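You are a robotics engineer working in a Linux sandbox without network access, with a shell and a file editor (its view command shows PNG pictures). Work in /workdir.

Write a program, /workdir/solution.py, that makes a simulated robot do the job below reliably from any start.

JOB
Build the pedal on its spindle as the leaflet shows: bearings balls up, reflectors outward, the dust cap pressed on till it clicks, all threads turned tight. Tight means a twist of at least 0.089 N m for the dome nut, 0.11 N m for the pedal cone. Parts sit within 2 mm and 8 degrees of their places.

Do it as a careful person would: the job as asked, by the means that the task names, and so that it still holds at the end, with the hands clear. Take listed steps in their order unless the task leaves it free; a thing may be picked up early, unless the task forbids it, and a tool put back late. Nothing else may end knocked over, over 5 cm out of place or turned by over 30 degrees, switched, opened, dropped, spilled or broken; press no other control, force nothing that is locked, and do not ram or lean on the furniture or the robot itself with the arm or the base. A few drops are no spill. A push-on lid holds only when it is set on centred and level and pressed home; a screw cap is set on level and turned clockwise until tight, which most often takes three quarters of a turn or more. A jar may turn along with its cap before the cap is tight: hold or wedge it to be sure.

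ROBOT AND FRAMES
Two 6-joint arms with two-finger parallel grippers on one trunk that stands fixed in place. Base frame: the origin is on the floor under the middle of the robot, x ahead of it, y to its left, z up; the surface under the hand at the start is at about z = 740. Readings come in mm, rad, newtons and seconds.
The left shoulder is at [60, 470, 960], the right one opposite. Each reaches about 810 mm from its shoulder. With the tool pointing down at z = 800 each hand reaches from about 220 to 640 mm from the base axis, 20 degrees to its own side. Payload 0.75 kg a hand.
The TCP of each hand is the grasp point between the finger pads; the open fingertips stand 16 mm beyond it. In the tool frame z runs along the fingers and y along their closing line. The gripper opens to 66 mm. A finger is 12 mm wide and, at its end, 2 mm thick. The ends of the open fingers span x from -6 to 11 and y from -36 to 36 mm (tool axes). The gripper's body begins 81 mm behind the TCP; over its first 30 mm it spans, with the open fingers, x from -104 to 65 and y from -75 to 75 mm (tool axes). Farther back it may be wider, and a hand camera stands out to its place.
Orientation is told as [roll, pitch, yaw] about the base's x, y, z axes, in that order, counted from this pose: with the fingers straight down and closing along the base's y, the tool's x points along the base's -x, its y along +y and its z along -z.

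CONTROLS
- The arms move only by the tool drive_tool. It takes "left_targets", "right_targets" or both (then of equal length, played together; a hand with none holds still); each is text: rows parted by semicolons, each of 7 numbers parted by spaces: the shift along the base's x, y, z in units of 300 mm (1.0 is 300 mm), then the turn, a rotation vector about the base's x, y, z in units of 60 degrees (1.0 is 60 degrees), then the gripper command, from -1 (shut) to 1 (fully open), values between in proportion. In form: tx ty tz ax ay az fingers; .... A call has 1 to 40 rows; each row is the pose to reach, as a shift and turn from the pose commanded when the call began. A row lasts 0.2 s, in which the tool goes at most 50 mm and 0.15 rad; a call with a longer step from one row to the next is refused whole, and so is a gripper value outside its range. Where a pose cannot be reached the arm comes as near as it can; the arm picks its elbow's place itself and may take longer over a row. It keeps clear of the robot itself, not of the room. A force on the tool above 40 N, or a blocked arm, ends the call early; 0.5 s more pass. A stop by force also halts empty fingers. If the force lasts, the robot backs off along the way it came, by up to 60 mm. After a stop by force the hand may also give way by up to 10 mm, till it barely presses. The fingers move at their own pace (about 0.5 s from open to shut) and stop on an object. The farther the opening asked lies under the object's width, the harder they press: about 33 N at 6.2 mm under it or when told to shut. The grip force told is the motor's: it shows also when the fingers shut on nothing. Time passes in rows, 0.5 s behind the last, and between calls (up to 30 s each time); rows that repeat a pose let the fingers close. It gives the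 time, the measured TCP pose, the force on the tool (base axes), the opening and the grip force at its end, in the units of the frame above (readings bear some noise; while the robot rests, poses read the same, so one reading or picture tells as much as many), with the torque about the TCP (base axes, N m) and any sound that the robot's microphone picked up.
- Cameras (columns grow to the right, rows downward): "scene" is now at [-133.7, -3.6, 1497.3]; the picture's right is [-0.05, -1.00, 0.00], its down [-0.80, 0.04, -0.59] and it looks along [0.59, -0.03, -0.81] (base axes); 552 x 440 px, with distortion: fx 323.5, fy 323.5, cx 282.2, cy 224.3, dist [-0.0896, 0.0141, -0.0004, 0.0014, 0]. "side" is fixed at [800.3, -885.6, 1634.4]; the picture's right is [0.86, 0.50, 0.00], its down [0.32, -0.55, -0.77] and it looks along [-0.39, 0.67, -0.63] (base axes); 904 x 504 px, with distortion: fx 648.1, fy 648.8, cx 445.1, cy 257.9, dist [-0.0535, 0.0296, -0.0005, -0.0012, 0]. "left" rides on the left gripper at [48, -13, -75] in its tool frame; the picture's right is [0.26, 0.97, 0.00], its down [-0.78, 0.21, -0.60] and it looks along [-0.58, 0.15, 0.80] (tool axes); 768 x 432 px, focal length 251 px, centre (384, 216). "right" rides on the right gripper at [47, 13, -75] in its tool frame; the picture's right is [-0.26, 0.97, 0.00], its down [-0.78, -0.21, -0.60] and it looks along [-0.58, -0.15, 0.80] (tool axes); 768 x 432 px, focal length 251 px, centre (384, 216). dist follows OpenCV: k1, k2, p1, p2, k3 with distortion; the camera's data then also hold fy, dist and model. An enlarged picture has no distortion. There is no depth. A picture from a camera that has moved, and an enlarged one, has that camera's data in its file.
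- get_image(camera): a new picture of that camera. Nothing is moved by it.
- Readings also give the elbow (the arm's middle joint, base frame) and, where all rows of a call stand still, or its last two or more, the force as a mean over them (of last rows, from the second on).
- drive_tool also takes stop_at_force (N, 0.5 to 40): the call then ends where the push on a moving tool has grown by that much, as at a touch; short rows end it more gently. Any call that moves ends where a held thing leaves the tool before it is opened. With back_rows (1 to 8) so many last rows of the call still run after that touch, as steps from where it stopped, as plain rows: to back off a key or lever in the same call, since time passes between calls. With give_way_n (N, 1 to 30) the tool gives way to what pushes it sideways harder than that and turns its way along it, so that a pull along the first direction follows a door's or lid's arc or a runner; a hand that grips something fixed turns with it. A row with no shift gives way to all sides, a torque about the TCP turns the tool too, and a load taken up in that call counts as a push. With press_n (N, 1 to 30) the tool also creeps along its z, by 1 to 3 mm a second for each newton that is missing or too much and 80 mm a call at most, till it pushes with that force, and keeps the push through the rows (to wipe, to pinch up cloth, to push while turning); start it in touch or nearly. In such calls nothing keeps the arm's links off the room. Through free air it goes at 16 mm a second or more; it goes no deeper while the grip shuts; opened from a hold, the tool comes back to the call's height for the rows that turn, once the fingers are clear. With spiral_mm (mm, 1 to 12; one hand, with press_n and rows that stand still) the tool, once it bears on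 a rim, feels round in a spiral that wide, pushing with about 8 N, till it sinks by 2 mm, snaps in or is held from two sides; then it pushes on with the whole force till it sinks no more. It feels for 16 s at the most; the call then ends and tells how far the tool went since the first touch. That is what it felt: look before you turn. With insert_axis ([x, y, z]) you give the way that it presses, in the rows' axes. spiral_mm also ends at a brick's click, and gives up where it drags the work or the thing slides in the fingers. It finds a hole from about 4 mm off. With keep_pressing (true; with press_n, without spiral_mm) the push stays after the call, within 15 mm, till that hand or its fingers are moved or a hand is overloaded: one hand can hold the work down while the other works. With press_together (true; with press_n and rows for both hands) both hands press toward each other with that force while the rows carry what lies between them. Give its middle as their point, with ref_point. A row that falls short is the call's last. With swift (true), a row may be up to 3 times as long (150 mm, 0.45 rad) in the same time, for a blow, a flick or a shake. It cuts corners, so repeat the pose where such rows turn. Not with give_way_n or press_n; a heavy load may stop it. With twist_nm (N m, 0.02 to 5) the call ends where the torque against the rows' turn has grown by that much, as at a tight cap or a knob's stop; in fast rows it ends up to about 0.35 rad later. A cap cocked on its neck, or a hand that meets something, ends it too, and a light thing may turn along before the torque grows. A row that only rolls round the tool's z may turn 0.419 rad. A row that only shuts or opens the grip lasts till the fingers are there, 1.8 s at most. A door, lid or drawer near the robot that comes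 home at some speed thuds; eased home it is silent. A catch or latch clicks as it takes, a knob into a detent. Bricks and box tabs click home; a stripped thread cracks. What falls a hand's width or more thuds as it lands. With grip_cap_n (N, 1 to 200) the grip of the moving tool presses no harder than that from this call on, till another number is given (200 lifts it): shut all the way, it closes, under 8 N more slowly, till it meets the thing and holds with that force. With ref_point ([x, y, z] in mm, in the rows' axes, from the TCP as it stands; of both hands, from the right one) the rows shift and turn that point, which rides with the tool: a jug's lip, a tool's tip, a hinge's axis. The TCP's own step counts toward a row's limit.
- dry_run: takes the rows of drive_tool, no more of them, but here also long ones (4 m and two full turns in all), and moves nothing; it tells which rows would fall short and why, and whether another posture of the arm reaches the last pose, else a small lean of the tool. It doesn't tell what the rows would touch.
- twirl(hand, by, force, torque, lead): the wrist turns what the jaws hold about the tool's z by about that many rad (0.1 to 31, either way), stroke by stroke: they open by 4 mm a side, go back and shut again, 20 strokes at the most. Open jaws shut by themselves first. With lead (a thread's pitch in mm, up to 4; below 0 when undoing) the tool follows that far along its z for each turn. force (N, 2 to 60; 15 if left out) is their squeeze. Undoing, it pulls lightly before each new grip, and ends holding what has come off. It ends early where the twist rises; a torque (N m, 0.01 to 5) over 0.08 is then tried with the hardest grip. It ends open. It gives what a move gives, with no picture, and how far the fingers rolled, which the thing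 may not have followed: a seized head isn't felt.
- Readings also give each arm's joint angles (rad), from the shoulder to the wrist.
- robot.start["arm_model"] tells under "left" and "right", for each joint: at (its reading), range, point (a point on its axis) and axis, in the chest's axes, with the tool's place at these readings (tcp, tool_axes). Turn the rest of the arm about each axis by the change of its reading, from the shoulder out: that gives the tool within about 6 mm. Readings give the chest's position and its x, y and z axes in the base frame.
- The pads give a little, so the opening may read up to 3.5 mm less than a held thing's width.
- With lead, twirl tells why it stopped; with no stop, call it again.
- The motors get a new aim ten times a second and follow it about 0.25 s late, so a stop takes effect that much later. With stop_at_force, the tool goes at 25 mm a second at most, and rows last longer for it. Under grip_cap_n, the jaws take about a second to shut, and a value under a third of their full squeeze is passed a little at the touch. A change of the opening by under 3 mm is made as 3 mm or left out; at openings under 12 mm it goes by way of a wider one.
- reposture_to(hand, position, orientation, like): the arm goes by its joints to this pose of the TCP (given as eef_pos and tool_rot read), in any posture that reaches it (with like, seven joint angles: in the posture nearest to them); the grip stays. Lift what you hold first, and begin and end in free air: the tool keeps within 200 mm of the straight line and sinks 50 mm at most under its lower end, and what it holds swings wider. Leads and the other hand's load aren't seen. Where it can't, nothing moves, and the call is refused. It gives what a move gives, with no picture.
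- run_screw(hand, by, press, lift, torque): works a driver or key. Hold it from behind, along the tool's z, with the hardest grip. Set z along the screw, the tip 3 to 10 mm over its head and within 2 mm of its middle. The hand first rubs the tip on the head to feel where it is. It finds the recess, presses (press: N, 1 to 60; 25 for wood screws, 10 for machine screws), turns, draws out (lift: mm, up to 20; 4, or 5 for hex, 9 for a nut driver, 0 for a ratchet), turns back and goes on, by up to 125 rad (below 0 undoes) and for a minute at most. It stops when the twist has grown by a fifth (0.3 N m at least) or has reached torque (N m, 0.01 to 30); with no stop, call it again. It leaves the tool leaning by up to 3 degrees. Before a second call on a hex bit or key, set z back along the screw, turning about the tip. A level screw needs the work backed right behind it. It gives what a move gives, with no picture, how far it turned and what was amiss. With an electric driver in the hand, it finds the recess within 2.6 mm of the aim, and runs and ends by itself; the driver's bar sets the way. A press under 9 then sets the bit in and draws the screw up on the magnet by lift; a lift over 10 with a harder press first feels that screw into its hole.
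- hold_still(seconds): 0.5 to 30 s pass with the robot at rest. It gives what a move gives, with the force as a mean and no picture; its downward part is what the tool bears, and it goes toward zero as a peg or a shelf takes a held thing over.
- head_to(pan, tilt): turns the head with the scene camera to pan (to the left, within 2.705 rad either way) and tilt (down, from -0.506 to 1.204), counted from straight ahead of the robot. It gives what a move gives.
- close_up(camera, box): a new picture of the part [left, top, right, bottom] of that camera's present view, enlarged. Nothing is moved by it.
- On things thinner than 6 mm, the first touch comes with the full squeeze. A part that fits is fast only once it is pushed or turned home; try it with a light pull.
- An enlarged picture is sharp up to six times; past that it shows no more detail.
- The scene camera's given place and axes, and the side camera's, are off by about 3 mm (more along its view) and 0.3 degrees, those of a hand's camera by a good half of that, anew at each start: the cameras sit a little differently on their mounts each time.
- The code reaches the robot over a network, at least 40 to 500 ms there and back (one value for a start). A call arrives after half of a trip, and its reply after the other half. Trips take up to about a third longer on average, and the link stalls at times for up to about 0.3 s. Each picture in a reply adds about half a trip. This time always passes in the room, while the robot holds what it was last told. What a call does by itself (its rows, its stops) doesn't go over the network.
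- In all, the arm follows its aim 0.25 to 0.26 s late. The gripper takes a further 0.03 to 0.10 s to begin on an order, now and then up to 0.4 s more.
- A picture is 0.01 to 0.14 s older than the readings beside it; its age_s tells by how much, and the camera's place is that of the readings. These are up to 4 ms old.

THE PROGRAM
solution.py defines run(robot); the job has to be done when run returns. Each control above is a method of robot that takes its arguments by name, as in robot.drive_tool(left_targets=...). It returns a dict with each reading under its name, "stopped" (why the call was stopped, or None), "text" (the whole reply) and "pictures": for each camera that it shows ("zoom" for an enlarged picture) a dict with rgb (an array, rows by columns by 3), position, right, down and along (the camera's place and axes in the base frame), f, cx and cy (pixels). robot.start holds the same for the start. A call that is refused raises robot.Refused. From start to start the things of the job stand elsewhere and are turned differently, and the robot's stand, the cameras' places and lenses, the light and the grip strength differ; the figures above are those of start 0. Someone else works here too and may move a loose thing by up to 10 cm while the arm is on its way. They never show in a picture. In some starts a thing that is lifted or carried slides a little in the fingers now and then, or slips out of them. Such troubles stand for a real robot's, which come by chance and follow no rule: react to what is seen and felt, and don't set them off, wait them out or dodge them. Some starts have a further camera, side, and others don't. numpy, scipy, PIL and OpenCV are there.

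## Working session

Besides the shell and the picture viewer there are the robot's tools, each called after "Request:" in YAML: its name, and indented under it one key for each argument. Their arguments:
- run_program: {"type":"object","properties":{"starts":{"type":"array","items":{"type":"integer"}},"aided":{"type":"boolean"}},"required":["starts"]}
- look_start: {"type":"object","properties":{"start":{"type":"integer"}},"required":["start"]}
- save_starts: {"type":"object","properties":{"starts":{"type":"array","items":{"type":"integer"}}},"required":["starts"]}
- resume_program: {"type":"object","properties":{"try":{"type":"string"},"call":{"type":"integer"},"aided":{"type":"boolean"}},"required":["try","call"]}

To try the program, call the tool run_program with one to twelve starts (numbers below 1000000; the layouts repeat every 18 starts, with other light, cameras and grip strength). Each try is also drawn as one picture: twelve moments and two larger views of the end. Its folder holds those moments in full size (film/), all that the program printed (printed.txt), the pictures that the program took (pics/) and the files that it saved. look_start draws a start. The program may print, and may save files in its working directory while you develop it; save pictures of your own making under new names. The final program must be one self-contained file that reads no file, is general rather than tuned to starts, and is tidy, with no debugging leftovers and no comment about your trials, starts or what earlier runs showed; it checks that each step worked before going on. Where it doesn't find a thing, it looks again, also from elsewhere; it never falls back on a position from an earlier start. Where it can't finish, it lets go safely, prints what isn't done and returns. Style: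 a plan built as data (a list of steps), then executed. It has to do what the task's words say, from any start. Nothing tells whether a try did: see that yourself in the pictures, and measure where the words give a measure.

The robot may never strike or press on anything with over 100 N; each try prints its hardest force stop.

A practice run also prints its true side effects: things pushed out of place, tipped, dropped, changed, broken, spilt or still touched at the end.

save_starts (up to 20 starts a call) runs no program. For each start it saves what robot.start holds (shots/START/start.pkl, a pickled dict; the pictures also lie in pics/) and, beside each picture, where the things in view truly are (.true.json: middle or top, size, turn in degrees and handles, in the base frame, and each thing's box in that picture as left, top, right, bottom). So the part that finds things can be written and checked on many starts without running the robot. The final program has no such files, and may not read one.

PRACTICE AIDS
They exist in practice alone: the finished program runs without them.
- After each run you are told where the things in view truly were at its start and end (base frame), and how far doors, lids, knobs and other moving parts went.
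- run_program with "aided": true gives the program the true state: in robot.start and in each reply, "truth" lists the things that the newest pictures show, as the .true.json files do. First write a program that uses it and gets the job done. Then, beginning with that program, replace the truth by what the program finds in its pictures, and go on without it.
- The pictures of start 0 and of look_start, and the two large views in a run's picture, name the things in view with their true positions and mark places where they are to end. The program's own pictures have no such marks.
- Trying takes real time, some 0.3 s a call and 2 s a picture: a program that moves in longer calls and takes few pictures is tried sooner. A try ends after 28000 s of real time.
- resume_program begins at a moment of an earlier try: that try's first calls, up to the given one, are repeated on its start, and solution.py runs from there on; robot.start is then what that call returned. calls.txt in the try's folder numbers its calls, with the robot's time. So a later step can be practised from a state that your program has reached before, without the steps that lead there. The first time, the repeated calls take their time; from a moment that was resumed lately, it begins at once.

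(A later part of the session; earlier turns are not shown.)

```bash
cd /workdir && cat src/60_planning.py
```

```text
# ---------------------------------------------------------------- planning moves

PLAY = 8.0      # the fingers open this much wider than a part
PAD_CORNERS = np.array([(-2, 0, FINGER_TIP), (9, 0, FINGER_TIP)])
CLOCK = np.arange(12) * WHOLE / 12
UPRIGHT_REACH = 560.0       # from a shoulder to where a hand that points down works well on the pedal


class HemmedIn(Trouble):
    """A part lies where no hand can take it."""


class Room:
    """Tells how near a hand comes to the things about it."""

    def __init__(self, bench, *without):
        self.ground, self.bodies = bench.ground, bench.bodies(*without)
        self.clouds = [body.cloud for body in self.bodies]
        self.boxes = np.array([(cloud.min(0), cloud.max(0)) for cloud in self.clouds])

    def gap(self, mover, enough):
        corners = mover.corners
        gap = min(enough, corners[:, 2].min() - TABLE)
        low, high = corners.min(0) - gap, corners.max(0) + gap
        for k in np.flatnonzero(np.all((self.boxes[:, 0] < high) & (self.boxes[:, 1] > low), axis=1)):
            near = self.clouds[k][np.all((self.clouds[k] > low) & (self.clouds[k] < high), axis=1)]
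            gap = min(gap, self.bodies[k].gap(corners).min(), mover.gap(near).min(initial=gap))
        return gap

    def gaps(self, hand, opening, load=None):
        """How far the fingers with their load, and the rest of the gripper, keep from everything."""
        riders = fingers_at(opening) + ([load] if load else [])
        return min(self.gap(body.moved(hand @ body.pose), 25) for body in riders), self.gap(Body(GRIPPER, hand), 30)

    def sunk(self, hand, opening):
        """How far the hand must rise for its fingertips to clear the ground as they shut."""
        halves = opening / 2 + 2, (opening - PLAY) / 2
        tips = carry(hand, np.vstack([PAD_CORNERS + (0, side * half, 0) for half in halves for side in FINGERS]))
        return max(0, (self.ground.height(tips) + 0.4 - tips[:, 2]).max())


@dataclass(eq=False)
class Move:
    """An arm takes a part and brings it to a goal."""
    grip: Grip
    hold: np.ndarray            # the hand in the part's axes
    pitch: float                # of the fingers against the part's axis
    arm: Arm = None
    goal: np.ndarray = None
    cost: float = 0.0
    final: bool = False         # whether the goal is on the pedal

    @property
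    def opening(self):
        return self.grip.width + PLAY


@cache
def holds(kind):
    """The moves, as yet without arm or goal, in which the hand itself clears the part."""
    found = []
    for grip, pitch in itertools.product(kind.grips, np.arange(-100, 101, 5 if kind.period == HALF else 10) * DEG):
        pad = (0.5 if kind.threaded and not pitch else 3.5 + 3 * np.sin(2 * pitch), 0, 12.5)
        for yaw in grip.phase + np.arange(0, WHOLE - 0.01, grip.period or 15 * DEG):
            hold = pose(grip.point, tool_axes(yaw, pitch)) @ inverse(pose(pad))
            cloud = carry(inverse(hold), kind.shape.cloud)
            if GRIPPER.gap(cloud).min() > 3 and all(finger.gap(cloud).min() > 1.5 for finger in fingers_at(grip.width + PLAY)):
                found.append(Move(grip, hold, pitch))
    return found


def slant(hand):
    """A cost for a hand that leans, above all with its camera low."""
    return 2.5 * np.arccos(min(1, -hand[2, 2])) ** 2 + 2 * min(0, hand[2, 0]) ** 2


def cheapest(moves, risk):
    """The move whose cost and risk are least together, or None. Risks take time to reckon."""
    best = None
    for move in sorted(moves, key=lambda option: option.cost):
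        if move.cost >= (best.cost - 0.3 if best else np.inf):
            break
        move.cost += risk(move)
        if move.cost < (best.cost if best else np.inf):
            best = move
    return best


class Planner:
    """Chooses the arm, the hold and the goal for one part."""

    def __init__(self, bench, part):
        self.bench, self.part, self.kind, self.room = bench, part, part.kind, Room(bench, part)
        self.known = {}

    def remembered(self, function, hand, *more):
        key = (function, np.int32(np.round(hand * 20)).tobytes(), more)
            self.known[key] = function(hand, *more)

    def effort(self, arm, hand):
        return self.remembered(arm.linkage.strain, hand) + slant(hand)

    def risk(self, hands, opening):
        """A cost for the tightest of these poses. A fingertip may just touch what is under it."""
        worst = 0
        for hand in hands:
            fingers, gripper = self.remembered(self.room.gaps, raised(hand, 2), opening)
            if fingers < 0.8 or gripper < 5:
                return np.inf
            worst = max(worst, 5 * np.exp(-fingers / 0.8) * (fingers < 2.3) + 6 * np.exp(-gripper / 6))
        wider = self.remembered(self.room.gaps, raised(hands[0], 2), opening + 5)[0]
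        return worst + 0.4 * max(0, 2 - wider)

    def risk_on_table(self, move, frame):
        hand = frame @ move.hold
        return self.risk([hand @ pose((0, 0, -back)) for back in (0, 20, 45, 70)] + [raised(hand, 35)], move.opening)

    def takings(self, frame):
        """The moves, as yet without a goal, that take the part from this pose."""
        for move in holds(self.kind):
            hand = frame @ move.hold
            up = unit(hand[2, :3] * (1, 0, 1))
            rise = self.room.sunk(hand, move.opening) / (hand[2, :3] @ up) if hand[2, 2] < -0.4 else np.inf
            depths = (carry(inverse(move.hold), move.grip.point) - PAD_CORNERS) @ up - rise
            for arm in self.bench.arms if max(depths) > move.grip.depth else []:
                depth = max(depths) if self.kind.period else np.mean(depths)
                cost = self.effort(arm, hand) + move.grip.cost + 2 / np.clip(depth, 0.3, 2) - 1
                if cost < np.inf:
                    yield replace(move, hold=move.hold @ pose(rise * up), arm=arm, cost=cost)

    def fitting(self, frame, seat, depth):
        """The best move from this pose straight on to the seat, which lies so deep under its entry."""
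        period = 0 if self.kind.threaded else self.kind.period
        goals = [seat @ upright(0, 0, 0, yaw) for yaw in np.arange(0, WHOLE - 0.01, period or 30 * DEG)]
        moves = [replace(move, goal=goal, final=True, cost=move.cost + 1.5 * self.effort(move.arm, raised(goal @ move.hold, depth + 6)))
                 for move in self.takings(frame) if move.grip.fits and abs(move.pitch) < (0.01 if self.kind.threaded else 1.3) for goal in goals]
        for move in moves if self.kind.threaded else []:
            move.cost += 0.5 * (move.arm.linkage.joints(move.goal @ move.hold)[5] + 1)      # leaves room for a long first stroke

        def risk(move):
            hands = [raised(move.goal @ move.hold, height) for height in (min(depth, self.kind.drop), 8 + depth / 2, 8 + depth)]
            return self.risk_on_table(move, frame) + self.risk(hands, move.opening)

        return cheapest(moves, risk)

    def free_spots(self):
        """Places well apart where the part may be put down, those that both arms reach best first."""
        radius = self.kind.radius
        spots = np.mgrid[240:640:10, -450:450:10, TABLE:TABLE + 1].reshape(3, -1).T
        clear = KDTree(np.vstack(self.room.clouds)[:, :2]).query(spots[:, :2])[0] - radius
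        spots = spots[(clear > 18) & (clear < 70) & (self.bench.foreign.query(spots)[0] > radius + 30)]
        farthest = np.max([norm(spots - arm.linkage.shoulder, axis=1) for arm in self.bench.arms], axis=0)
        chosen = []
        for spot in spots[np.argsort(farthest + 0.3 * norm(spots - self.part.place, axis=1))]:
            if all(norm(spot - other) > 25 + radius for other in chosen):
                chosen.append(spot)
                yield spot

    def put_at(self, move, spot, axes, onward):
        """The move with a goal on the table."""
        goal = self.remembered(self.resting, pose(spot, axes))
        effort = self.effort(move.arm, goal @ move.hold)
        drop = self.room.sunk(goal @ move.hold, move.opening) if effort < np.inf else 0
        return replace(move, goal=raised(goal, drop), final=False, cost=move.cost + effort + onward + 0.2 * drop)

    def resting(self, frame):
        return self.room.ground.rested(self.kind.shape, frame[:3, :3], frame[None, :3, 3])[0]

    def standing(self, moves, onward):
        """The best of these moves with a goal at which the part is left upright; onward lists poses and their costs."""
        options = []
        for move, (frame, cost) in itertools.product(moves, onward):
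            leans = (move.pitch, np.clip(move.pitch, -0.35, 0.35), move.pitch + 0.25, move.pitch - 0.25)
            for tilt in np.unique(np.clip(move.pitch - np.array(leans), -self.kind.tip, self.kind.tip)):
                axes = turn(tilt * (frame @ move.hold)[:3, 1]) @ frame[:3, :3]
                options.append(self.put_at(move, frame[:3, 3], axes, cost + 3 * abs(tilt)))
        return cheapest(options, lambda move: self.risk_on_table(move, move.goal))

    def putting_away(self, move):
        """This move, with a goal on the table."""
        spots = itertools.islice(self.free_spots(), 30)
        move = self.standing([replace(move, cost=0)], [(upright(*spot, yaw), 0) for spot in spots for yaw in CLOCK])
        if not move:
            raise Trouble(f"no place to put the {self.part.name} down was found")
        return move

    def relays(self, deed):
        """For each spot from which the deed could be done: the poses in which the part could stand there, with their costs."""
        for spot in itertools.islice(self.free_spots(), 50):
            count = round(self.kind.period / CLOCK[1]) or 1
            sequels = [deed(self.resting(upright(*spot, yaw))) for yaw in CLOCK[:count]]
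            if any(sequels):
                yield [(upright(*spot, yaw), sequel.cost + 2) for yaw, sequel in zip(CLOCK, itertools.cycle(sequels)) if sequel]

    def safe_takings(self, frame):
        """The best taking for each arm, grip and pitch."""
        groups = {}
        for move in self.takings(frame):
            groups.setdefault((move.arm, move.grip, move.pitch), []).append(move)
        return list(filter(None, (cheapest(group, lambda move: self.risk_on_table(move, frame)) for group in groups.values())))

    def tipping(self, frame):
        """The best move that stands the part on its rim where it is."""
        options = []
        for move, tilt, yaw in itertools.product(self.safe_takings(frame), (QUARTER, 82 * DEG), CLOCK):
            axes = rz(yaw) @ turn(np.copysign(tilt, move.pitch) * move.hold[:3, 1])
            options.append(self.put_at(move, frame[:3, 3], axes, 10 * (QUARTER - tilt)))
        return cheapest(options, lambda move: self.risk_on_table(move, move.goal))

    def turning(self, frame):
        """The best move that leaves a lying part where it can be taken by its top end."""
        moves, options = self.safe_takings(frame), []
        for spot, yaw in itertools.product(itertools.islice(self.free_spots(), 8), CLOCK):
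            axes = rz(yaw) @ frame[:3, :3]
            there = self.resting(pose(spot, axes))
            sequel = cheapest([move for move in self.takings(there) if abs(move.pitch) < 0.9 + self.kind.tip / 2],
                              lambda move: self.risk_on_table(move, there))
            options += [self.put_at(move, spot, axes, sequel.cost) for move in moves if sequel]
        return cheapest(options, lambda move: self.risk_on_table(move, move.goal))

    def next_move(self, seat, depth):
        """Straight on to the pedal, or over on its rim if it is inverted; unless another place serves better for that."""
        def deed(frame):
            return self.tipping(frame) if self.part.inverted else self.fitting(frame, seat, depth)

        direct = deed(self.part.pose)
        if direct and direct.cost < 7 + 6 * self.part.inverted:
            return direct
        relay = self.standing(self.safe_takings(self.part.pose), sum(itertools.islice(self.relays(deed), 8), []))
        if not direct and not relay and self.part.lying:
            relay = self.turning(self.part.pose)
        if not direct and not relay:
            raise HemmedIn(f"no way to take the {self.part.name} was found")
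        return min(filter(None, (direct, relay)), key=lambda move: move.cost)

    def dragging(self):
        """A move in which the shut fingertips bear on the part's back and draw it a little way into the open."""
        part, cloud, others = self.part, self.part.cloud, np.vstack(self.room.clouds)
        things = KDTree(others[others[:, 2] > cloud[:, 2].min() + 2, :2])
        top = np.r_[part.middle[:2], cloud[np.argsort(norm((cloud - part.middle)[:, :2], axis=1))[:len(cloud) // 3], 2].max()]
        grip, moves = Grip(carry(inverse(part.pose), top), 8.0, 0), []
        for way in 24 * np.array([heading(yaw) for yaw in CLOCK]):
            scope = np.mean([np.sqrt(things.query((cloud + way * share)[:, :2], distance_upper_bound=30)[0].clip(0, 30)).mean() for share in (0.3, 0.6, 1)])
            scope -= 9 * (self.bench.foreign.query(cloud + way)[0].min() < 25)
            for arm, yaw, lean in itertools.product(self.bench.arms, CLOCK, (0, 0.3, 0.6)):
                hand = pose(top, tool_axes(yaw, lean)) @ pose((-3.5, 0, -FINGER_TIP))
                cost = self.effort(arm, hand) + self.effort(arm, shifted(hand, way)) - 10 * scope
                moves.append(Move(grip, inverse(part.pose) @ hand, lean, arm, shifted(part.pose, way), cost))
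        move = cheapest(moves, lambda option: self.risk([raised(frame @ option.hold, 4) for frame in (part.pose, option.goal)], grip.width))
        if not move:
            raise Trouble(f"the {part.name} cannot be reached")
        return move

    def tamping(self, seat, ready):
        """A move in which the fingertips bear on the part's top, as squarely as can be; one arm stands ready."""
        grip, moves = Grip((0, 0, self.kind.top[0]), self.kind.top[1], 0), []
        yaws = np.arange(0, WHOLE - 0.01, HALF if self.kind.period else 5 * DEG)
        for arm, pitch, yaw in itertools.product(self.bench.arms, np.arange(-30, 31, 5) * DEG, yaws):
            hold = pose(grip.point, tool_axes(yaw, pitch))
            hold = hold @ inverse(pose((3.5 - 5 * np.clip(12 * hold[2, 0], -1, 1), 0, FINGER_TIP + 0.5)))
            turn = norm(difference(seat @ hold, arm.hand)[3:]) if arm is ready else 2
            moves.append(Move(grip, hold, pitch, arm, seat, self.effort(arm, raised(seat @ hold, 20)) + 20 * abs(pitch) + turn))
        move = cheapest(moves, lambda option: self.risk([raised(seat @ option.hold, 7)], option.opening))
        if not move:
            raise Trouble(f"the {self.part.name} cannot be reached")
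        return move

    def towing(self):
        """A straight slide of the jig to where the arms work better on it, or None."""
        jig = self.part
        ways = np.mgrid[-250:101:10, -200:201:10, 0:1].reshape(3, -1).T.astype(float)
        studs = carry(jig.pose, [(-STUD_OFFSET, 0, 0), (STUD_OFFSET, 0, 0)]) + ways[:, None]
        left, right = (norm((studs - arm.linkage.shoulder)[..., :2], axis=2).max(1) - UPRIGHT_REACH for arm in self.bench.arms)
        shared = 4 * np.maximum(right, 0) + 1.2 * np.maximum(left, 0)
        handed_over = 4 * np.maximum(left, 0) + 0.7 * abs(right - 115) + 120
        margins = self.bench.foreign.query(carry(jig.pose, box(94, 70, 0)) + ways[:, None])[0].min(1)
        costs = np.minimum(shared, handed_over) + 0.7 * np.maximum(38 - margins, 0) + 0.05 * norm(ways, axis=1) + 30 * ways.any(1)
        base = jig.cloud[jig.cloud[:, 2] < TABLE + 1][::2, :2]
        things = KDTree(np.vstack(self.room.clouds)[:, :2])
        at_first, takings = things.query(base)[0].min(), list(self.takings(jig.pose))
        for k in np.argsort(costs):
            way, length = ways[k], norm(ways[k])
            if not length:
                break
            stations = np.arange(length, 0, -12)
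            if margins[k] > 6 and all(things.query(base + way[:2] * gone / length)[0].min() > min(12, at_first - 1 + gone / 15) for gone in stations):
                goal = shifted(jig.pose, way)
                moves = [replace(move, goal=goal, cost=move.cost + self.effort(move.arm, goal @ move.hold)
                                 - 3 * abs((goal @ move.hold)[:3, 1] @ way) / length) for move in takings]
                move = cheapest(moves, lambda option: self.risk_on_table(option, jig.pose) + self.risk_on_table(option, option.goal))
                if move:
                    return move
        return None
```

```bash
cd /workdir && sed -n 1,420p src/70_skills.py
```

```text
# ---------------------------------------------------------------- handling things

ATTEMPTS = 7
CRUISE = TABLE + 170      # at this height the fingers pass over all the parts and the spindle


class Worker:
    """Carries out one step of the plan, looking as it goes. It finds both arms parked and leaves them so."""

    def __init__(self, bench, step):
        self.bench, self.step = bench, step
        self.arm, self.move = bench.arms[0], None

    def work(self):
        raise NotImplementedError

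    def carry_out(self):
        """Does the work, starting over after each mishap. Tells whether it got done."""
        mishaps = (Trouble, self.bench.robot.Refused, ValueError)
        for attempt in range(ATTEMPTS):
            try:
                if attempt:
                    self.recover(attempt)
                self.work()
                self.park()
                return True
            except mishaps as mishap:
                print(f"{self.step.title}: {mishap}")
        for action in (self.unload, self.park):
            with suppress(*mishaps):
                action()
        return False

    def unload(self):
        self.release()

    def recover(self, attempt):
        self.unload()
        self.park()
        self.bench.track_landmarks()

    def travel(self, goal):
        """A quick move to the goal by the lowest way that keeps clear of everything."""
        arm, room = self.arm, Room(self.bench)
        ends, routes = (arm.hand, goal), []

        def margin(q):
            hand = arm.linkage.real(arm.linkage.forward(q))
            wanted = min(20, *(0.4 * norm(difference(hand, end) * [1, 1, 0.5, 80, 80, 80]) for end in ends))
            return min(room.gaps(hand, max(arm.gap, arm.opening), arm.load)) - wanted

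        lowest = CRUISE if norm((goal - arm.hand)[:2, 3]) > 100 else min(end[2, 3] for end in ends)
        for level, inward in itertools.product(np.r_[lowest, lowest + 20:1030:25], (0, 60)):
            vias = [shifted(end, (-inward * (end[0, 3] > 380), 0, max(0, level - end[2, 3]))) for end in ends]
            path = arm.route(*[via for via, end in zip(vias, ends) if norm(via - end) > 1], goal)
            routes.append((min(map(margin, path[:-2]), default=0), path))
            if routes[-1][0] >= 0:
                break
        expect(arm.follow(max(routes, key=lambda route: route[0])[1]))

    def withdraw(self, distance):
        expect(self.arm.glide(self.arm.hand @ pose((0, 0, -distance)), 9))

    def park(self):
        arm = self.arm
        if not arm.load and Room(self.bench).gaps(arm.hand, arm.gap)[0] < 6:
            self.withdraw(30)
        if norm(arm.hand - arm.home) > 60:
            self.travel(arm.home)
        arm.go_home()

    def use(self, arm):
        if arm is not self.arm and norm(self.arm.hand - self.arm.home) > 60:
            self.park()
        if arm is not self.arm or norm(arm.hand - arm.home) < 60:
            arm.go_home()       # a stop of the other arm may have shifted its aim
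        self.arm = arm

    def scout(self, part):
        """Looks for a part from straight above with the hands' cameras, first where it was last."""
        bench = self.bench
        areas = [np.array([x, y, TABLE]) for x, y in (part.place[:2], *itertools.product((290, 440, 590), range(-480, 481, 160)))]
        for middle in sorted(areas, key=lambda area: norm(area - part.place)):
            views = [(arm, pose(middle + 290 * UP, tool_axes(azimuth, 0.15)) @ inverse(arm.mount))
                     for arm in bench.arms for azimuth in np.arange(24) * WHOLE / 24]
            arm, hand = min(views, key=lambda view: view[0].linkage.strain(view[1]))
            if arm.linkage.strain(hand) < np.inf and min(Room(bench).gaps(hand, FULL_OPENING)) > 20:
                self.use(arm)
                arm.opening = FULL_OPENING
                self.travel(hand)
                body = bench.match(part, bench.look(arm, bench.landmark_near(middle), middle + box(210, 220, 0), 0))
                if body.support > FOUND:
                    return part.adopt(body)
        raise Trouble(f"the {part.name} was not found")

    def approach(self, part, plan):
        """Brings a hand before the part, and plans anew until the part lies as the plan took it to."""
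        for _ in range(4):
            self.move, planned, inverted = plan(), part.corners, part.inverted
            self.use(self.move.arm)
            self.arm.opening = self.move.opening + 12
            self.travel(part.pose @ self.move.hold @ pose((0, 0, -65)))
            self.bench.study(self.arm, part, afresh=True)
            moved = max(2 * KDTree(planned).query(part.corners)[0].max(), norm(planned - part.corners, axis=1).max())
            if moved < 8 and part.inverted == inverted:
                return
        raise Trouble(f"the {part.name} could not be made out")

    def grasp(self, part):
        arm, move = self.arm, self.move
        arm.opening = move.opening
        for back, across, up, tilt in ((20, 1.5, 4, 2), (0, 0.8, 1.3 - move.grip.depth / 4, 1.2)):
            expect(arm.glide(part.pose @ move.hold @ pose((0, 0, -back - 2)), 10))
            self.bench.study(arm, part, afresh=False)
            arm.settle(part.pose @ move.hold @ pose((0, 0, -back)), across=across, up=up, tilt=tilt)
        low = Room(self.bench).sunk(raised(part.pose @ move.hold, -0.8), move.opening)
        if low:     # it is taken with the fingertips on the ground, and lightly, or it would pop out of them
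            arm.dip((0, 0, FINGER_TIP), 1.6)
        part.handled = True
        arm.set_fingers(move.grip.width - (3.5 if low and not part.kind.period else part.kind.squeeze))
        if not self.gripping or arm.gap > move.grip.width + 1.5:
            raise Trouble(f"the fingers missed the {part.name}")

    @property
    def gripping(self):
        """Whether the part keeps the fingers apart; they may have slackened without losing it."""
        return self.arm.gap > max(1.5, self.move.grip.width - (3.5 if self.arm.read("gripper_force") > 3 else 1.5))

    def pick(self, part, lift):
        self.grasp(part)
        arm, pinch = self.arm, pose(self.move.grip.point, self.move.hold[:3, :3])
        held = inverse(arm.hand) @ part.pose @ pinch
        held = pose(held[:3, 3] * (1, 0, 1), swung(held, 1, (0, 1, 0))[:3, :3]) @ inverse(pinch)
        arm.part, arm.load = part, part.moved(held)
        expect(arm.glide(raised(arm.hand, lift), 5))
        self.check_load(afresh=True)

    def check_load(self, sight=None, afresh=False):
        """Finds how the part sits between the fingers. It may slide and tip, but a large change must show clearly."""
        arm, load, grip = self.arm, self.arm.load, self.move.grip
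        if not self.gripping:
            raise Trouble(f"the {load.name} left the fingers")
        view = Sight([sight.pictures[-1] if sight else arm.picture(carry(arm.hand, load.surroundings(8)))], arm.mount)
        screens = fingers_at(arm.gap) + [body.moved(inverse(arm.hand) @ body.pose) for body in (self.bench.jig, *self.bench.fitted)]
        tip, proof = (0.6, 0.2) if grip.point[2] > 20 else (3, 0.1)
        play = doubt_at(np.diag([1.0, 0.25, 1.0, tip * DEG, 3 * DEG, DEG]) ** 2, load.place - carry(load.pose, grip.point))
        best = load.moved(spread=play / 100)
        fit([view], [best], screens, (3,))
        for doubtful in (1, 9):
            body = load.moved(spread=doubtful * play)
            gain = settle_on(view, [body], body, screens) - best.support
            if gain > min(0.1 * norm(body.place - load.place), proof) * (not afresh):
                best = body
            if best.support > 0.5:
                break
        if best.support < 0.35:
            raise Trouble(f"the {load.name} does not sit right in the fingers")
        load.pose, load.support = best.pose, best.support
        if tilt_of(self.move.hold @ load.pose) > 0.4:
            raise Trouble(f"the {load.name} has swung round in the fingers")

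    def release(self, opening=None):
        arm = self.arm
        if arm.part:
            arm.part.pose, arm.part.spread = arm.hand @ arm.load.pose, doubt(2, 2, 3, 3)
        arm.part = arm.load = None
        if self.move:
            arm.set_fingers(opening or max(arm.opening, self.move.opening))

    def put_down(self):
        """Leaves the held part at the move's goal on the table."""
        arm, bench, goal, part = self.arm, self.bench, self.move.goal, self.arm.part
        self.travel(raised(goal @ inverse(arm.load.pose), 25))
        bench.look(arm, bench.landmark_near(goal[:3, 3]), needed=0)
        with suppress(Trouble):
            self.check_load()
        arm.settle(raised(goal @ inverse(arm.load.pose), 12), across=3, up=2, tilt=1.2)
        expect(arm.glide(raised(goal, 2) @ inverse(arm.load.pose), 3, free=False))
        arm.dip(arm.load.place, (arm.hand @ arm.load.pose - goal)[2, 3] + 1)
        self.release()
        on_rim = tilt_of(goal) > 1.2
        axes = swung(goal, 2, unit(goal[:3, 2] * (1, 1, 0) + part.kind.sides[0][2, 2] * UP) if on_rim else UP)[:3, :3]
        part.pose = bench.ground.rested(part.shape, axes, part.middle[None])[0]
        part.spread, part.perches = doubt(5, 0, 0, 5 * bool(part.kind.period or on_rim)), []
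        part.note_ends(part.inverted)
        self.withdraw(65)
        bench.study(arm, part, afresh=True)


class Surveyor(Worker):
    """Finds the things on the table."""

    def work(self):
        self.bench.survey()

    def recover(self, attempt):
        self.park()


class Hauler(Worker):
    """Slides the jig along the table, by its collar, to where the arms work well on it."""

    def work(self):
        for _ in range(6):
            move = Planner(self.bench, self.bench.jig).towing()
            if not move:
                break
            self.tow(move)

    def tow(self, move):
        jig = self.bench.jig
        self.approach(jig, lambda: move)
        self.grasp(jig)
        arm = self.arm
        start, hold = arm.hand, inverse(jig.pose) @ arm.hand
        for _ in range(2):
            way = (move.goal @ hold - arm.hand)[:3, 3] * (1, 1, 0)
            if norm(way) > 8 and arm.gap > move.grip.width - 1:
                goal = pose([*(arm.hand[:2, 3] + unit(way)[:2] * min(50, norm(way))), start[2, 3]], start[:3, :3])
                arm.glide(goal, 9, free=False, push=10 * unit(way) + 4 * UP)
        self.release()
        moved = arm.hand @ inverse(hold)
        jig.pose = upright(*moved[:2, 3], TABLE, yaw_of(moved))
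        self.withdraw(100)
        self.park()
        self.bench.track_landmarks()


# ---------------------------------------------------------------- fitting parts

HARDEST_PUSH = 32.0     # N
STROKE_END = 2.6        # the wrist turns threads between this angle and its opposite


def likeliest_hole(misses):
    """Where a hole most likely lies from where it was seen, given the places at which a part did not go in."""
    places = np.mgrid[-10:11, -10:11, 0:1].reshape(3, -1).T / 5

    def nearness(spot, spread=0.5):
        return np.exp(-0.5 * (norm((places - spot)[:, :2], axis=1) / spread) ** 2)

    belief = nearness(0, 0.6) * np.prod([1 - 0.7 * nearness(miss) for miss in misses], axis=0)
    return max(places, key=lambda spot: belief @ nearness(spot))


class Fitter(Worker):
    """Fetches a part, slips it on and presses it home."""

    def __init__(self, bench, step):
        super().__init__(bench, step)
        loose = [part for part in bench.parts if part.kind is step.kind and part.seat is None]
        self.part = max(loose, key=lambda part: part.found)
        self.site = None        # the part's seat on the jig, turned as the hand brings it
        self.seat = None        # and where that was last seen
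        self.height = None      # how far above the seat the part was left, once it is on
        self.delivery = None    # the move that took it toward the pedal, while it may be there

    def work(self):
        if self.height is None:
            if not self.arm.load:
                self.fetch()
            self.put_on()
        if self.part.seat is None:
            self.finish()
        self.part.pose, self.part.seat = self.bench.jig.pose @ self.site, self.site

    def fetch(self):
        """Takes the part up, by way of a better place on the table if need be."""
        bench, part, step = self.bench, self.part, self.step
        for _ in range(6):
            try:
                self.approach(part, lambda: Planner(bench, part).next_move(bench.jig.pose @ step.seat, step.depth))
            except HemmedIn:
                self.drag()
                continue
            if self.move.final:
                self.seat, self.site = self.move.goal, inverse(bench.jig.pose) @ self.move.goal
            self.pick(part, 30 + step.depth * self.is_on(part.pose))
            if self.move.final:
                self.delivery = self.move
                return
            self.put_down()
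        raise Trouble(f"the {part.name} could not be taken as it must go on")

    def drag(self):
        """Draws the part away from what hems it in, unless a close look shows that it can be taken after all."""
        bench, part, step = self.bench, self.part, self.step
        self.approach(part, lambda: Planner(bench, part).dragging())
        with suppress(HemmedIn):
            Planner(bench, part).next_move(bench.jig.pose @ step.seat, step.depth)
            return
        arm, hand, way = self.arm, part.pose @ self.move.hold, (self.move.goal - part.pose)[:3, 3] * (1, 1, 0)
        part.handled, part.perches = True, []
        expect(arm.glide(raised(hand, 6), 10, opening=self.move.grip.width))
        arm.settle(raised(hand, 4), across=1.5, up=2, tilt=3)
        for goal in (hand, shifted(hand, way)):
            expect(arm.glide(goal, 3, free=False, push=-4 * UP))
        self.withdraw(65)
        part.pose, part.spread = shifted(part.pose, 0.8 * way), doubt(6, 2, 3, 15)
        bench.study(arm, part, afresh=True)

    def is_on(self, frame, above=0.0):
        """Whether the part, at this pose, is on its spindle, stud or slot."""
        offset = (frame - self.bench.jig.pose @ self.step.seat)[:3, 3]
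        return norm(offset[:2]) < 3 and -3 < offset[2] < self.step.depth + above

    @property
    def carrying(self):
        """Whether the part is in the fingers and can be taken away, being at most just started on its way down."""
        start = 0 if self.part.kind.threaded else 6
        return bool(self.arm.load) and self.gripping and not self.is_on(self.arm.hand @ self.arm.load.pose, -start)

    def unload(self):
        if not self.carrying:
            return self.release()
        self.delivery, self.move = None, Planner(self.bench, self.part).putting_away(replace(self.move, hold=inverse(self.arm.load.pose)))
        self.put_down()

    def recover(self, attempt):
        """Gets the hand clear, with the part if that may do, and finds out where things are."""
        bench, part = self.bench, self.part
        if not (self.carrying and self.move.final and attempt % 2):
            self.unload()
        self.park()
        was_on, self.height = self.height is not None, None
        bench.track_landmarks()
        if self.arm.load or part.seat is not None:
            return
        if self.delivery and self.seen_on():
            if not was_on or part.kind.threaded or part.kind.tight:
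                self.height = max(0, part.corners[:, 2].max() - carry(self.seat, part.shape.corners)[:, 2].max())
            return
        self.park()
        if not bench.seek(part, bench.glance(around(part.place, 130))) or attempt % 3 == 0:
            self.scout(part)

    def seen_on(self):
        """Goes to look whether the part has stayed on the pedal."""
        self.move, self.seat, last = self.delivery, self.bench.jig.pose @ self.site, self.part.pose
        self.use(self.move.arm)
        self.travel(raised(self.seat, self.step.depth + 25) @ self.move.hold)
        if self.unseated(self.step.depth) == np.inf or not self.is_on(self.part.pose, 2):
            self.delivery, self.part.pose = None, last
        return bool(self.delivery)

    def inspect(self):
        """Looks at the held part and at what it goes on."""
        arm, bench = self.arm, self.bench
        held = arm.load.moved(arm.hand @ arm.load.pose)
        sight = bench.look(arm, bench.jig, np.vstack([held.surroundings(6), around(held.place - 8 * UP, 20)]))
        self.check_load(sight)
        guide, self.seat = bench.guide(self.step), bench.jig.pose @ self.site
        if guide is not bench.jig:
            nominal = bench.jig.pose @ guide.seat
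            last, guide.pose = guide.pose, nominal
            seen = bench.refit(sight, guide, doubt(0.5, 0.15, 0.2, 2))
            guide.pose = seen.pose if seen.support > 0.5 else last
            self.seat = guide.pose @ inverse(nominal) @ self.seat

    @property
    def offset(self):
        """How far the held part is from its seat."""
        return (self.arm.hand @ self.arm.load.pose - self.seat)[:3, 3]

    @property
    def steerable(self):
        """Whether the wrist stays bent, and so keeps all its freedoms, with the held part upright."""
        return self.arm.linkage.joints(raised(self.seat, self.offset[2]) @ inverse(self.arm.load.pose))[4] > 0.13

    def line_up(self, spot, aim):
        """Hovers just over a spot, told from the seat, until a look confirms the aim. Tells where it is headed."""
        arm = self.arm
        for again in range(4):
            above = arm.swung_up(shifted(self.seat, spot) @ inverse(arm.load.pose), arm.load.place, 3)
            if norm(arm.miss(above, arm.load.place)[:3]) > 4:
                expect(arm.glide(raised(above, 0.5)))
            if arm.settle(above, arm.load.place, aim * (1 + 0.3 * again), up=1.5) and again:
                break
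            self.inspect()
            if self.offset[2] < spot[2] - 2.2:
                break
        return (arm.swung_up(arm.hand, arm.load.place, spot[2] - self.offset[2]) @ arm.load.pose - self.seat)[:3, 3]

    def lowest(self):
        """How near to its seat the held part can be taken before the hand meets something."""
        hand, room = self.seat @ inverse(self.arm.load.pose), Room(self.bench)
        for level in np.arange(0, 22, 0.5):
            fingers, gripper = room.gaps(raised(hand, level), self.move.grip.width)
            if fingers > 0.3 and gripper > 5:
                break
        return level

    def backs_off(self):
        """Lifts the held part a little, and tells whether it came; a tight fit does not."""
        start = self.arm.hand
        expect(self.arm.glide(raised(start, 6), free=False))
        return (self.arm.hand - start)[2, 3] > 2.5

    def pass_gate(self, gate):
        """Takes the held part down past an edge on which it could catch. Tells whether the hand can go on with it."""
        arm, height, misses = self.arm, gate.z - self.step.z, []
        centres_itself = gate is not self.step.gates[0] and self.part.kind.tries
        while len(misses) < (centres_itself or 10) and self.steerable:
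            headed = self.line_up(likeliest_hole(misses) + height * UP, gate.aim)
            if self.lowest() > height:
                return False
            arm.dip(arm.load.place, self.offset[2] - height + min(4.5, height))
            self.inspect()
            if norm(self.offset[:2]) < 1.8 and self.part.kind.threaded or norm(self.offset[:2]) < 2.5 and self.offset[2] < height - 2.2:
                return True
            misses.append(headed)
            if len(misses) == centres_itself or not self.backs_off():
                return False
        if centres_itself:
            return False
        raise Trouble(f"the {self.part.name} would not go on")

    def descend(self, level):
        """Lowers the held part, in stages too short to strip it from the fingers. Tells whether it got this low."""
        arm, stuck = self.arm, 0
```

```bash
cd /workdir && sed -n 420,640p src/70_skills.py
```

```text
        arm, stuck = self.arm, 0
        for _ in range(25):
            if self.offset[2] < level + 1.2 or stuck > 1:
                break
            stage = max(self.offset[2] - 11, level - 0.7)
            expect(arm.glide(raised(self.seat, stage) @ inverse(arm.load.pose), 4, free=False, push=-1.5 * UP))
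            if self.offset[2] > stage + 5:
                stuck = 0 if self.backs_off() else stuck + 1
                self.inspect()
            elif stage < level:
                break
        return self.offset[2] < level + 5

    def engage(self):
        """Brings the held part over its place and past the gates. Tells whether the hand can go on with it."""
        step = self.step
        self.travel(raised(self.bench.jig.pose @ self.site, step.depth + 22) @ inverse(self.arm.load.pose))
        self.inspect()
        for gate in step.gates:
            level = gate.z - step.z + 7
            if gate is not step.gates[0] and self.offset[2] > level + 6:
                if not self.descend(level):
                    return False
                self.inspect()
            if not self.pass_gate(gate):
                return False
        return True

    def put_on(self):
        if self.engage() and not self.part.kind.tight:
            self.descend(self.lowest())
        self.height = max(self.offset[2], 0)
        self.release()

    def push_down(self, goal):
        """Takes the hand straight down to the goal, pushing the harder the more it is held up, and firmly at last."""
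        arm, force, stalls = self.arm, 0.0, 0
        for _ in range(50):
            height = (arm.hand - goal)[2, 3]
            stage = max(height - min(9, HARDEST_PUSH + 4 - force), -1)
            arm.glide(raised(goal, stage), 4, free=False, push=-min(force + 6 * (height < 1), HARDEST_PUSH) * UP)
            reached = (arm.hand - goal)[2, 3]
            stalls = stalls + 1 if force == HARDEST_PUSH and reached > height - 0.3 else 0
            if self.pressed(height) or stalls == 2:
                return
            force = np.clip(force + np.clip(0.7 * (reached - stage - 0.5), -5, 5) + 2 * (stage < 0), 0, HARDEST_PUSH)

    def pressed(self, height):
        return height < 1

    def tamp(self):
        """Presses the part home with the fingertips, and tells how far short of that they stayed."""
        move = Planner(self.bench, self.part).tamping(self.seat, self.arm)
        goal, tip = move.goal @ move.hold, carry(inverse(move.hold), move.grip.point)
        self.use(move.arm)
        arm = self.arm
        arm.opening = move.opening + 6
        if norm(arm.miss(goal, tip) * [1, 1, 0, 30, 30, 30]) > 5:
            self.travel(raised(goal, self.height + 25))
            self.bench.look(arm, self.bench.jig)
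        expect(arm.glide(raised(goal, self.height + 5)))
        self.bench.look(arm, self.bench.jig, around(carry(arm.hand, tip), 25))
        arm.settle(raised(goal, self.height + 5), tip, across=0.7, up=2)
        arm.set_fingers(move.grip.width)
        self.push_down(goal)
        short = max(0, -arm.miss(goal, tip)[2])
        expect(arm.glide(raised(arm.hand, 6), free=False, opening=move.opening + 12))
        self.withdraw(20)
        return short

    def unseated(self, height):
        """Looks how far the part is from its seat; it may have stayed this high above it, and askew."""
        bench, part, fits = self.bench, self.part, []
        part.pose, askew = raised(self.seat, height / 2), np.clip(30 / part.shape.bounds[0][2], 2, 14)
        sight = bench.look(self.arm, bench.jig, part.surroundings(10 + height / 2))
        starts = [(level, np.zeros(3)) for level in np.arange(0, height + 1.5, 3)]
        starts += [(height - 3, 0.7 * heading(yaw)) for yaw in CLOCK[::2] if askew == 14 and height > 3]
        for level, tilt in starts:
            part.pose = raised(self.seat, level) @ pose(axes=turn(tilt))
            body = bench.refit(sight, part, doubt(0.5, 1.5, askew if level else 2, 4), 4 if part.kind is NUT else 1)
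            if body.support > 0.5 and sight.likeness(body, bench.bodies(part)) > (0.45 if level else 0.3):
                fits.append((body.support + 0.07 * (not level) - 0.1 * norm(tilt), body))
        part.pose = self.seat
        if not fits:
            return np.inf
        part.adopt(max(fits, key=lambda entry: entry[0])[1])
        miss = difference(part.pose, self.seat)
        return norm(miss[:5] * [0.6, 0.6, 1 if miss[2] > 0 else 0.5, 12, 12])

    def finish(self):
        if self.height < self.part.kind.drop + 8 and not self.part.kind.tight:
            self.withdraw(25)
            if self.unseated(self.height) < 1.3 and self.pressed(0):
                return
        for _ in range(3):
            felt, seen = self.tamp(), self.unseated(3)
            if (2 * felt + seen) / 3 < 1.5:
                return
            if seen == np.inf:
                break
            self.height = felt
        raise Trouble(f"the {self.part.name} is not in its seat")


class Snapper(Fitter):
    """Fits a part that clicks when it is home."""

    def put_on(self):
        for arm in self.bench.arms:
            arm.sounds = ""
        super().put_on()

    def pressed(self, height):
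        return any(sound in arm.sounds for arm in self.bench.arms for sound in ("snap", "click"))

    def finish(self):
        super().finish()
        if not self.pressed(0):
            print(f"{self.step.title}: it is in its seat and was pressed hard, but no click was heard")


class Screwer(Fitter):
    """Fits a threaded part and turns it tight. One whose ends look alike may take only the other way up."""

    turns = 0.0         # that the part has been given
    taken_at = None     # the hand's reading when it last took the part

    @property
    def loose(self):
        """An opening in which the fingers turn freely about the part."""
        return 2 * self.part.kind.radius + 5.5

    @property
    def holds_fast(self):
        """Whether the part sits squarely in the fingers and is not working its way out of them."""
        arm = self.arm
        return bool(arm.load) and abs(arm.gap + 1 - self.move.grip.width) < 1.3 and norm((arm.told - self.taken_at)[:2, 3]) < 2.2

    def put_on(self):
        self.engage()
        self.height = self.offset[2]

    def regrip(self):
        """Lets the part go, turns the wrist back and takes the part again."""
        arm, bench, part, centred = self.arm, self.bench, self.part, self.arm.hand
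        self.release(self.loose)
        if norm((centred - self.seat)[:2, 3]) > 2.8:
            self.withdraw(18)
        else:
            arm.settle(raised(centred, 0.5), across=1.5, up=2, tilt=2)
        expect(arm.roll(-SIXTH * ((arm.q[5] + STROKE_END + 0.1) // SIXTH)))
        for _ in range(2):
            part.pose = upright(*self.seat[:2, 3], part.place[2], yaw_of(part.pose))
            seen = bench.refit(bench.look(arm, bench.jig, part.surroundings(10)), part, doubt(0.7, 1, 1, 5), 3)
            if seen.support < FOUND:
                raise Trouble(f"the {part.name} came off its thread")
            alike = (upright(*seen.place, yaw_of(seen.pose) + yaw) for yaw in np.arange(0, WHOLE, part.kind.period or DEG))
            part.pose = min(alike, key=lambda frame: norm(frame @ self.move.hold - arm.hand))
            hand = part.pose @ self.move.hold
            if (arm.hand - hand)[2, 3] < 9:
                break
            expect(arm.glide(raised(hand, 6)))
        arm.settle(hand, across=0.6, up=0.7)
        arm.set_fingers(self.move.grip.width - (4 if part.kind.period else 9))
        arm.part, arm.load = part, part.moved(inverse(arm.hand) @ part.pose)

    def stroke(self):
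        """Turns the held part as far as the wrist goes, slowly and firmly near its seat. Tells whether it met resistance."""
        arm, start, resisted = self.arm, self.arm.q[5], False
        pace, limit, opening = (0.04, 0.12, 0) if self.offset[2] < 2 else (0.3, 0.07, arm.opening)
        arm.set_fingers(opening, bearing=6)
        while arm.q[5] < STROKE_END - 0.1 and self.holds_fast and not resisted:
            angle = min(STROKE_END - arm.q[5], 21.5 * pace)
            resisted = arm.roll(angle, pace, THREAD_PITCH * angle / WHOLE, twist_nm=limit) or arm.twist > limit + 0.07
        self.turns += (arm.q[5] - start) / WHOLE
        return resisted

    def tighten(self):
        """Turns on in small steps with the hardest grip, and tells whether the wrist then bears the step's twist."""
        arm, felt = self.arm, [0.1]
        arm.set_fingers(0, bearing=6)
        while len(felt) < 15 and self.holds_fast:
            arm.roll(np.clip(0.2 * (self.step.twist - felt[-1]), 0.012, 0.035))
            felt.append(arm.twist)
            if np.mean(felt[-2:]) > self.step.twist:
                return True
        return False

    def turn_home(self):
        """Turns the part until it has borne the twist in two grips running. Tells whether it did."""
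        self.turns, borne = 0.0, 0
        for _ in range(28):
            self.taken_at = self.arm.told
            if self.holds_fast:
                borne = borne + 1 if (borne or self.stroke()) and self.offset[2] < 3 and self.tighten() else 0
            if borne == 2 or self.turns > self.step.turns + 1.7 and not borne:
                break
            self.regrip()
        return borne == 2

    def take_off(self):
        """Lifts off a part that found no thread, and leaves it on the table to be turned over."""
        self.regrip()
        expect(self.arm.glide(raised(self.arm.hand, 25), 3, free=False))
        self.inspect()
        self.part.inverted = self.carrying
        self.unload()

    def finish(self):
        part = self.part
        if not self.turn_home():
            if part.kind.reversible and self.offset[2] < 3:
                self.take_off()
            raise Trouble(f"the {part.name} would not turn tight")
        self.release(self.loose)
        self.withdraw(25)
        if self.unseated(0) > 1.8:
            raise Trouble(f"the {part.name} is not in its seat")
```

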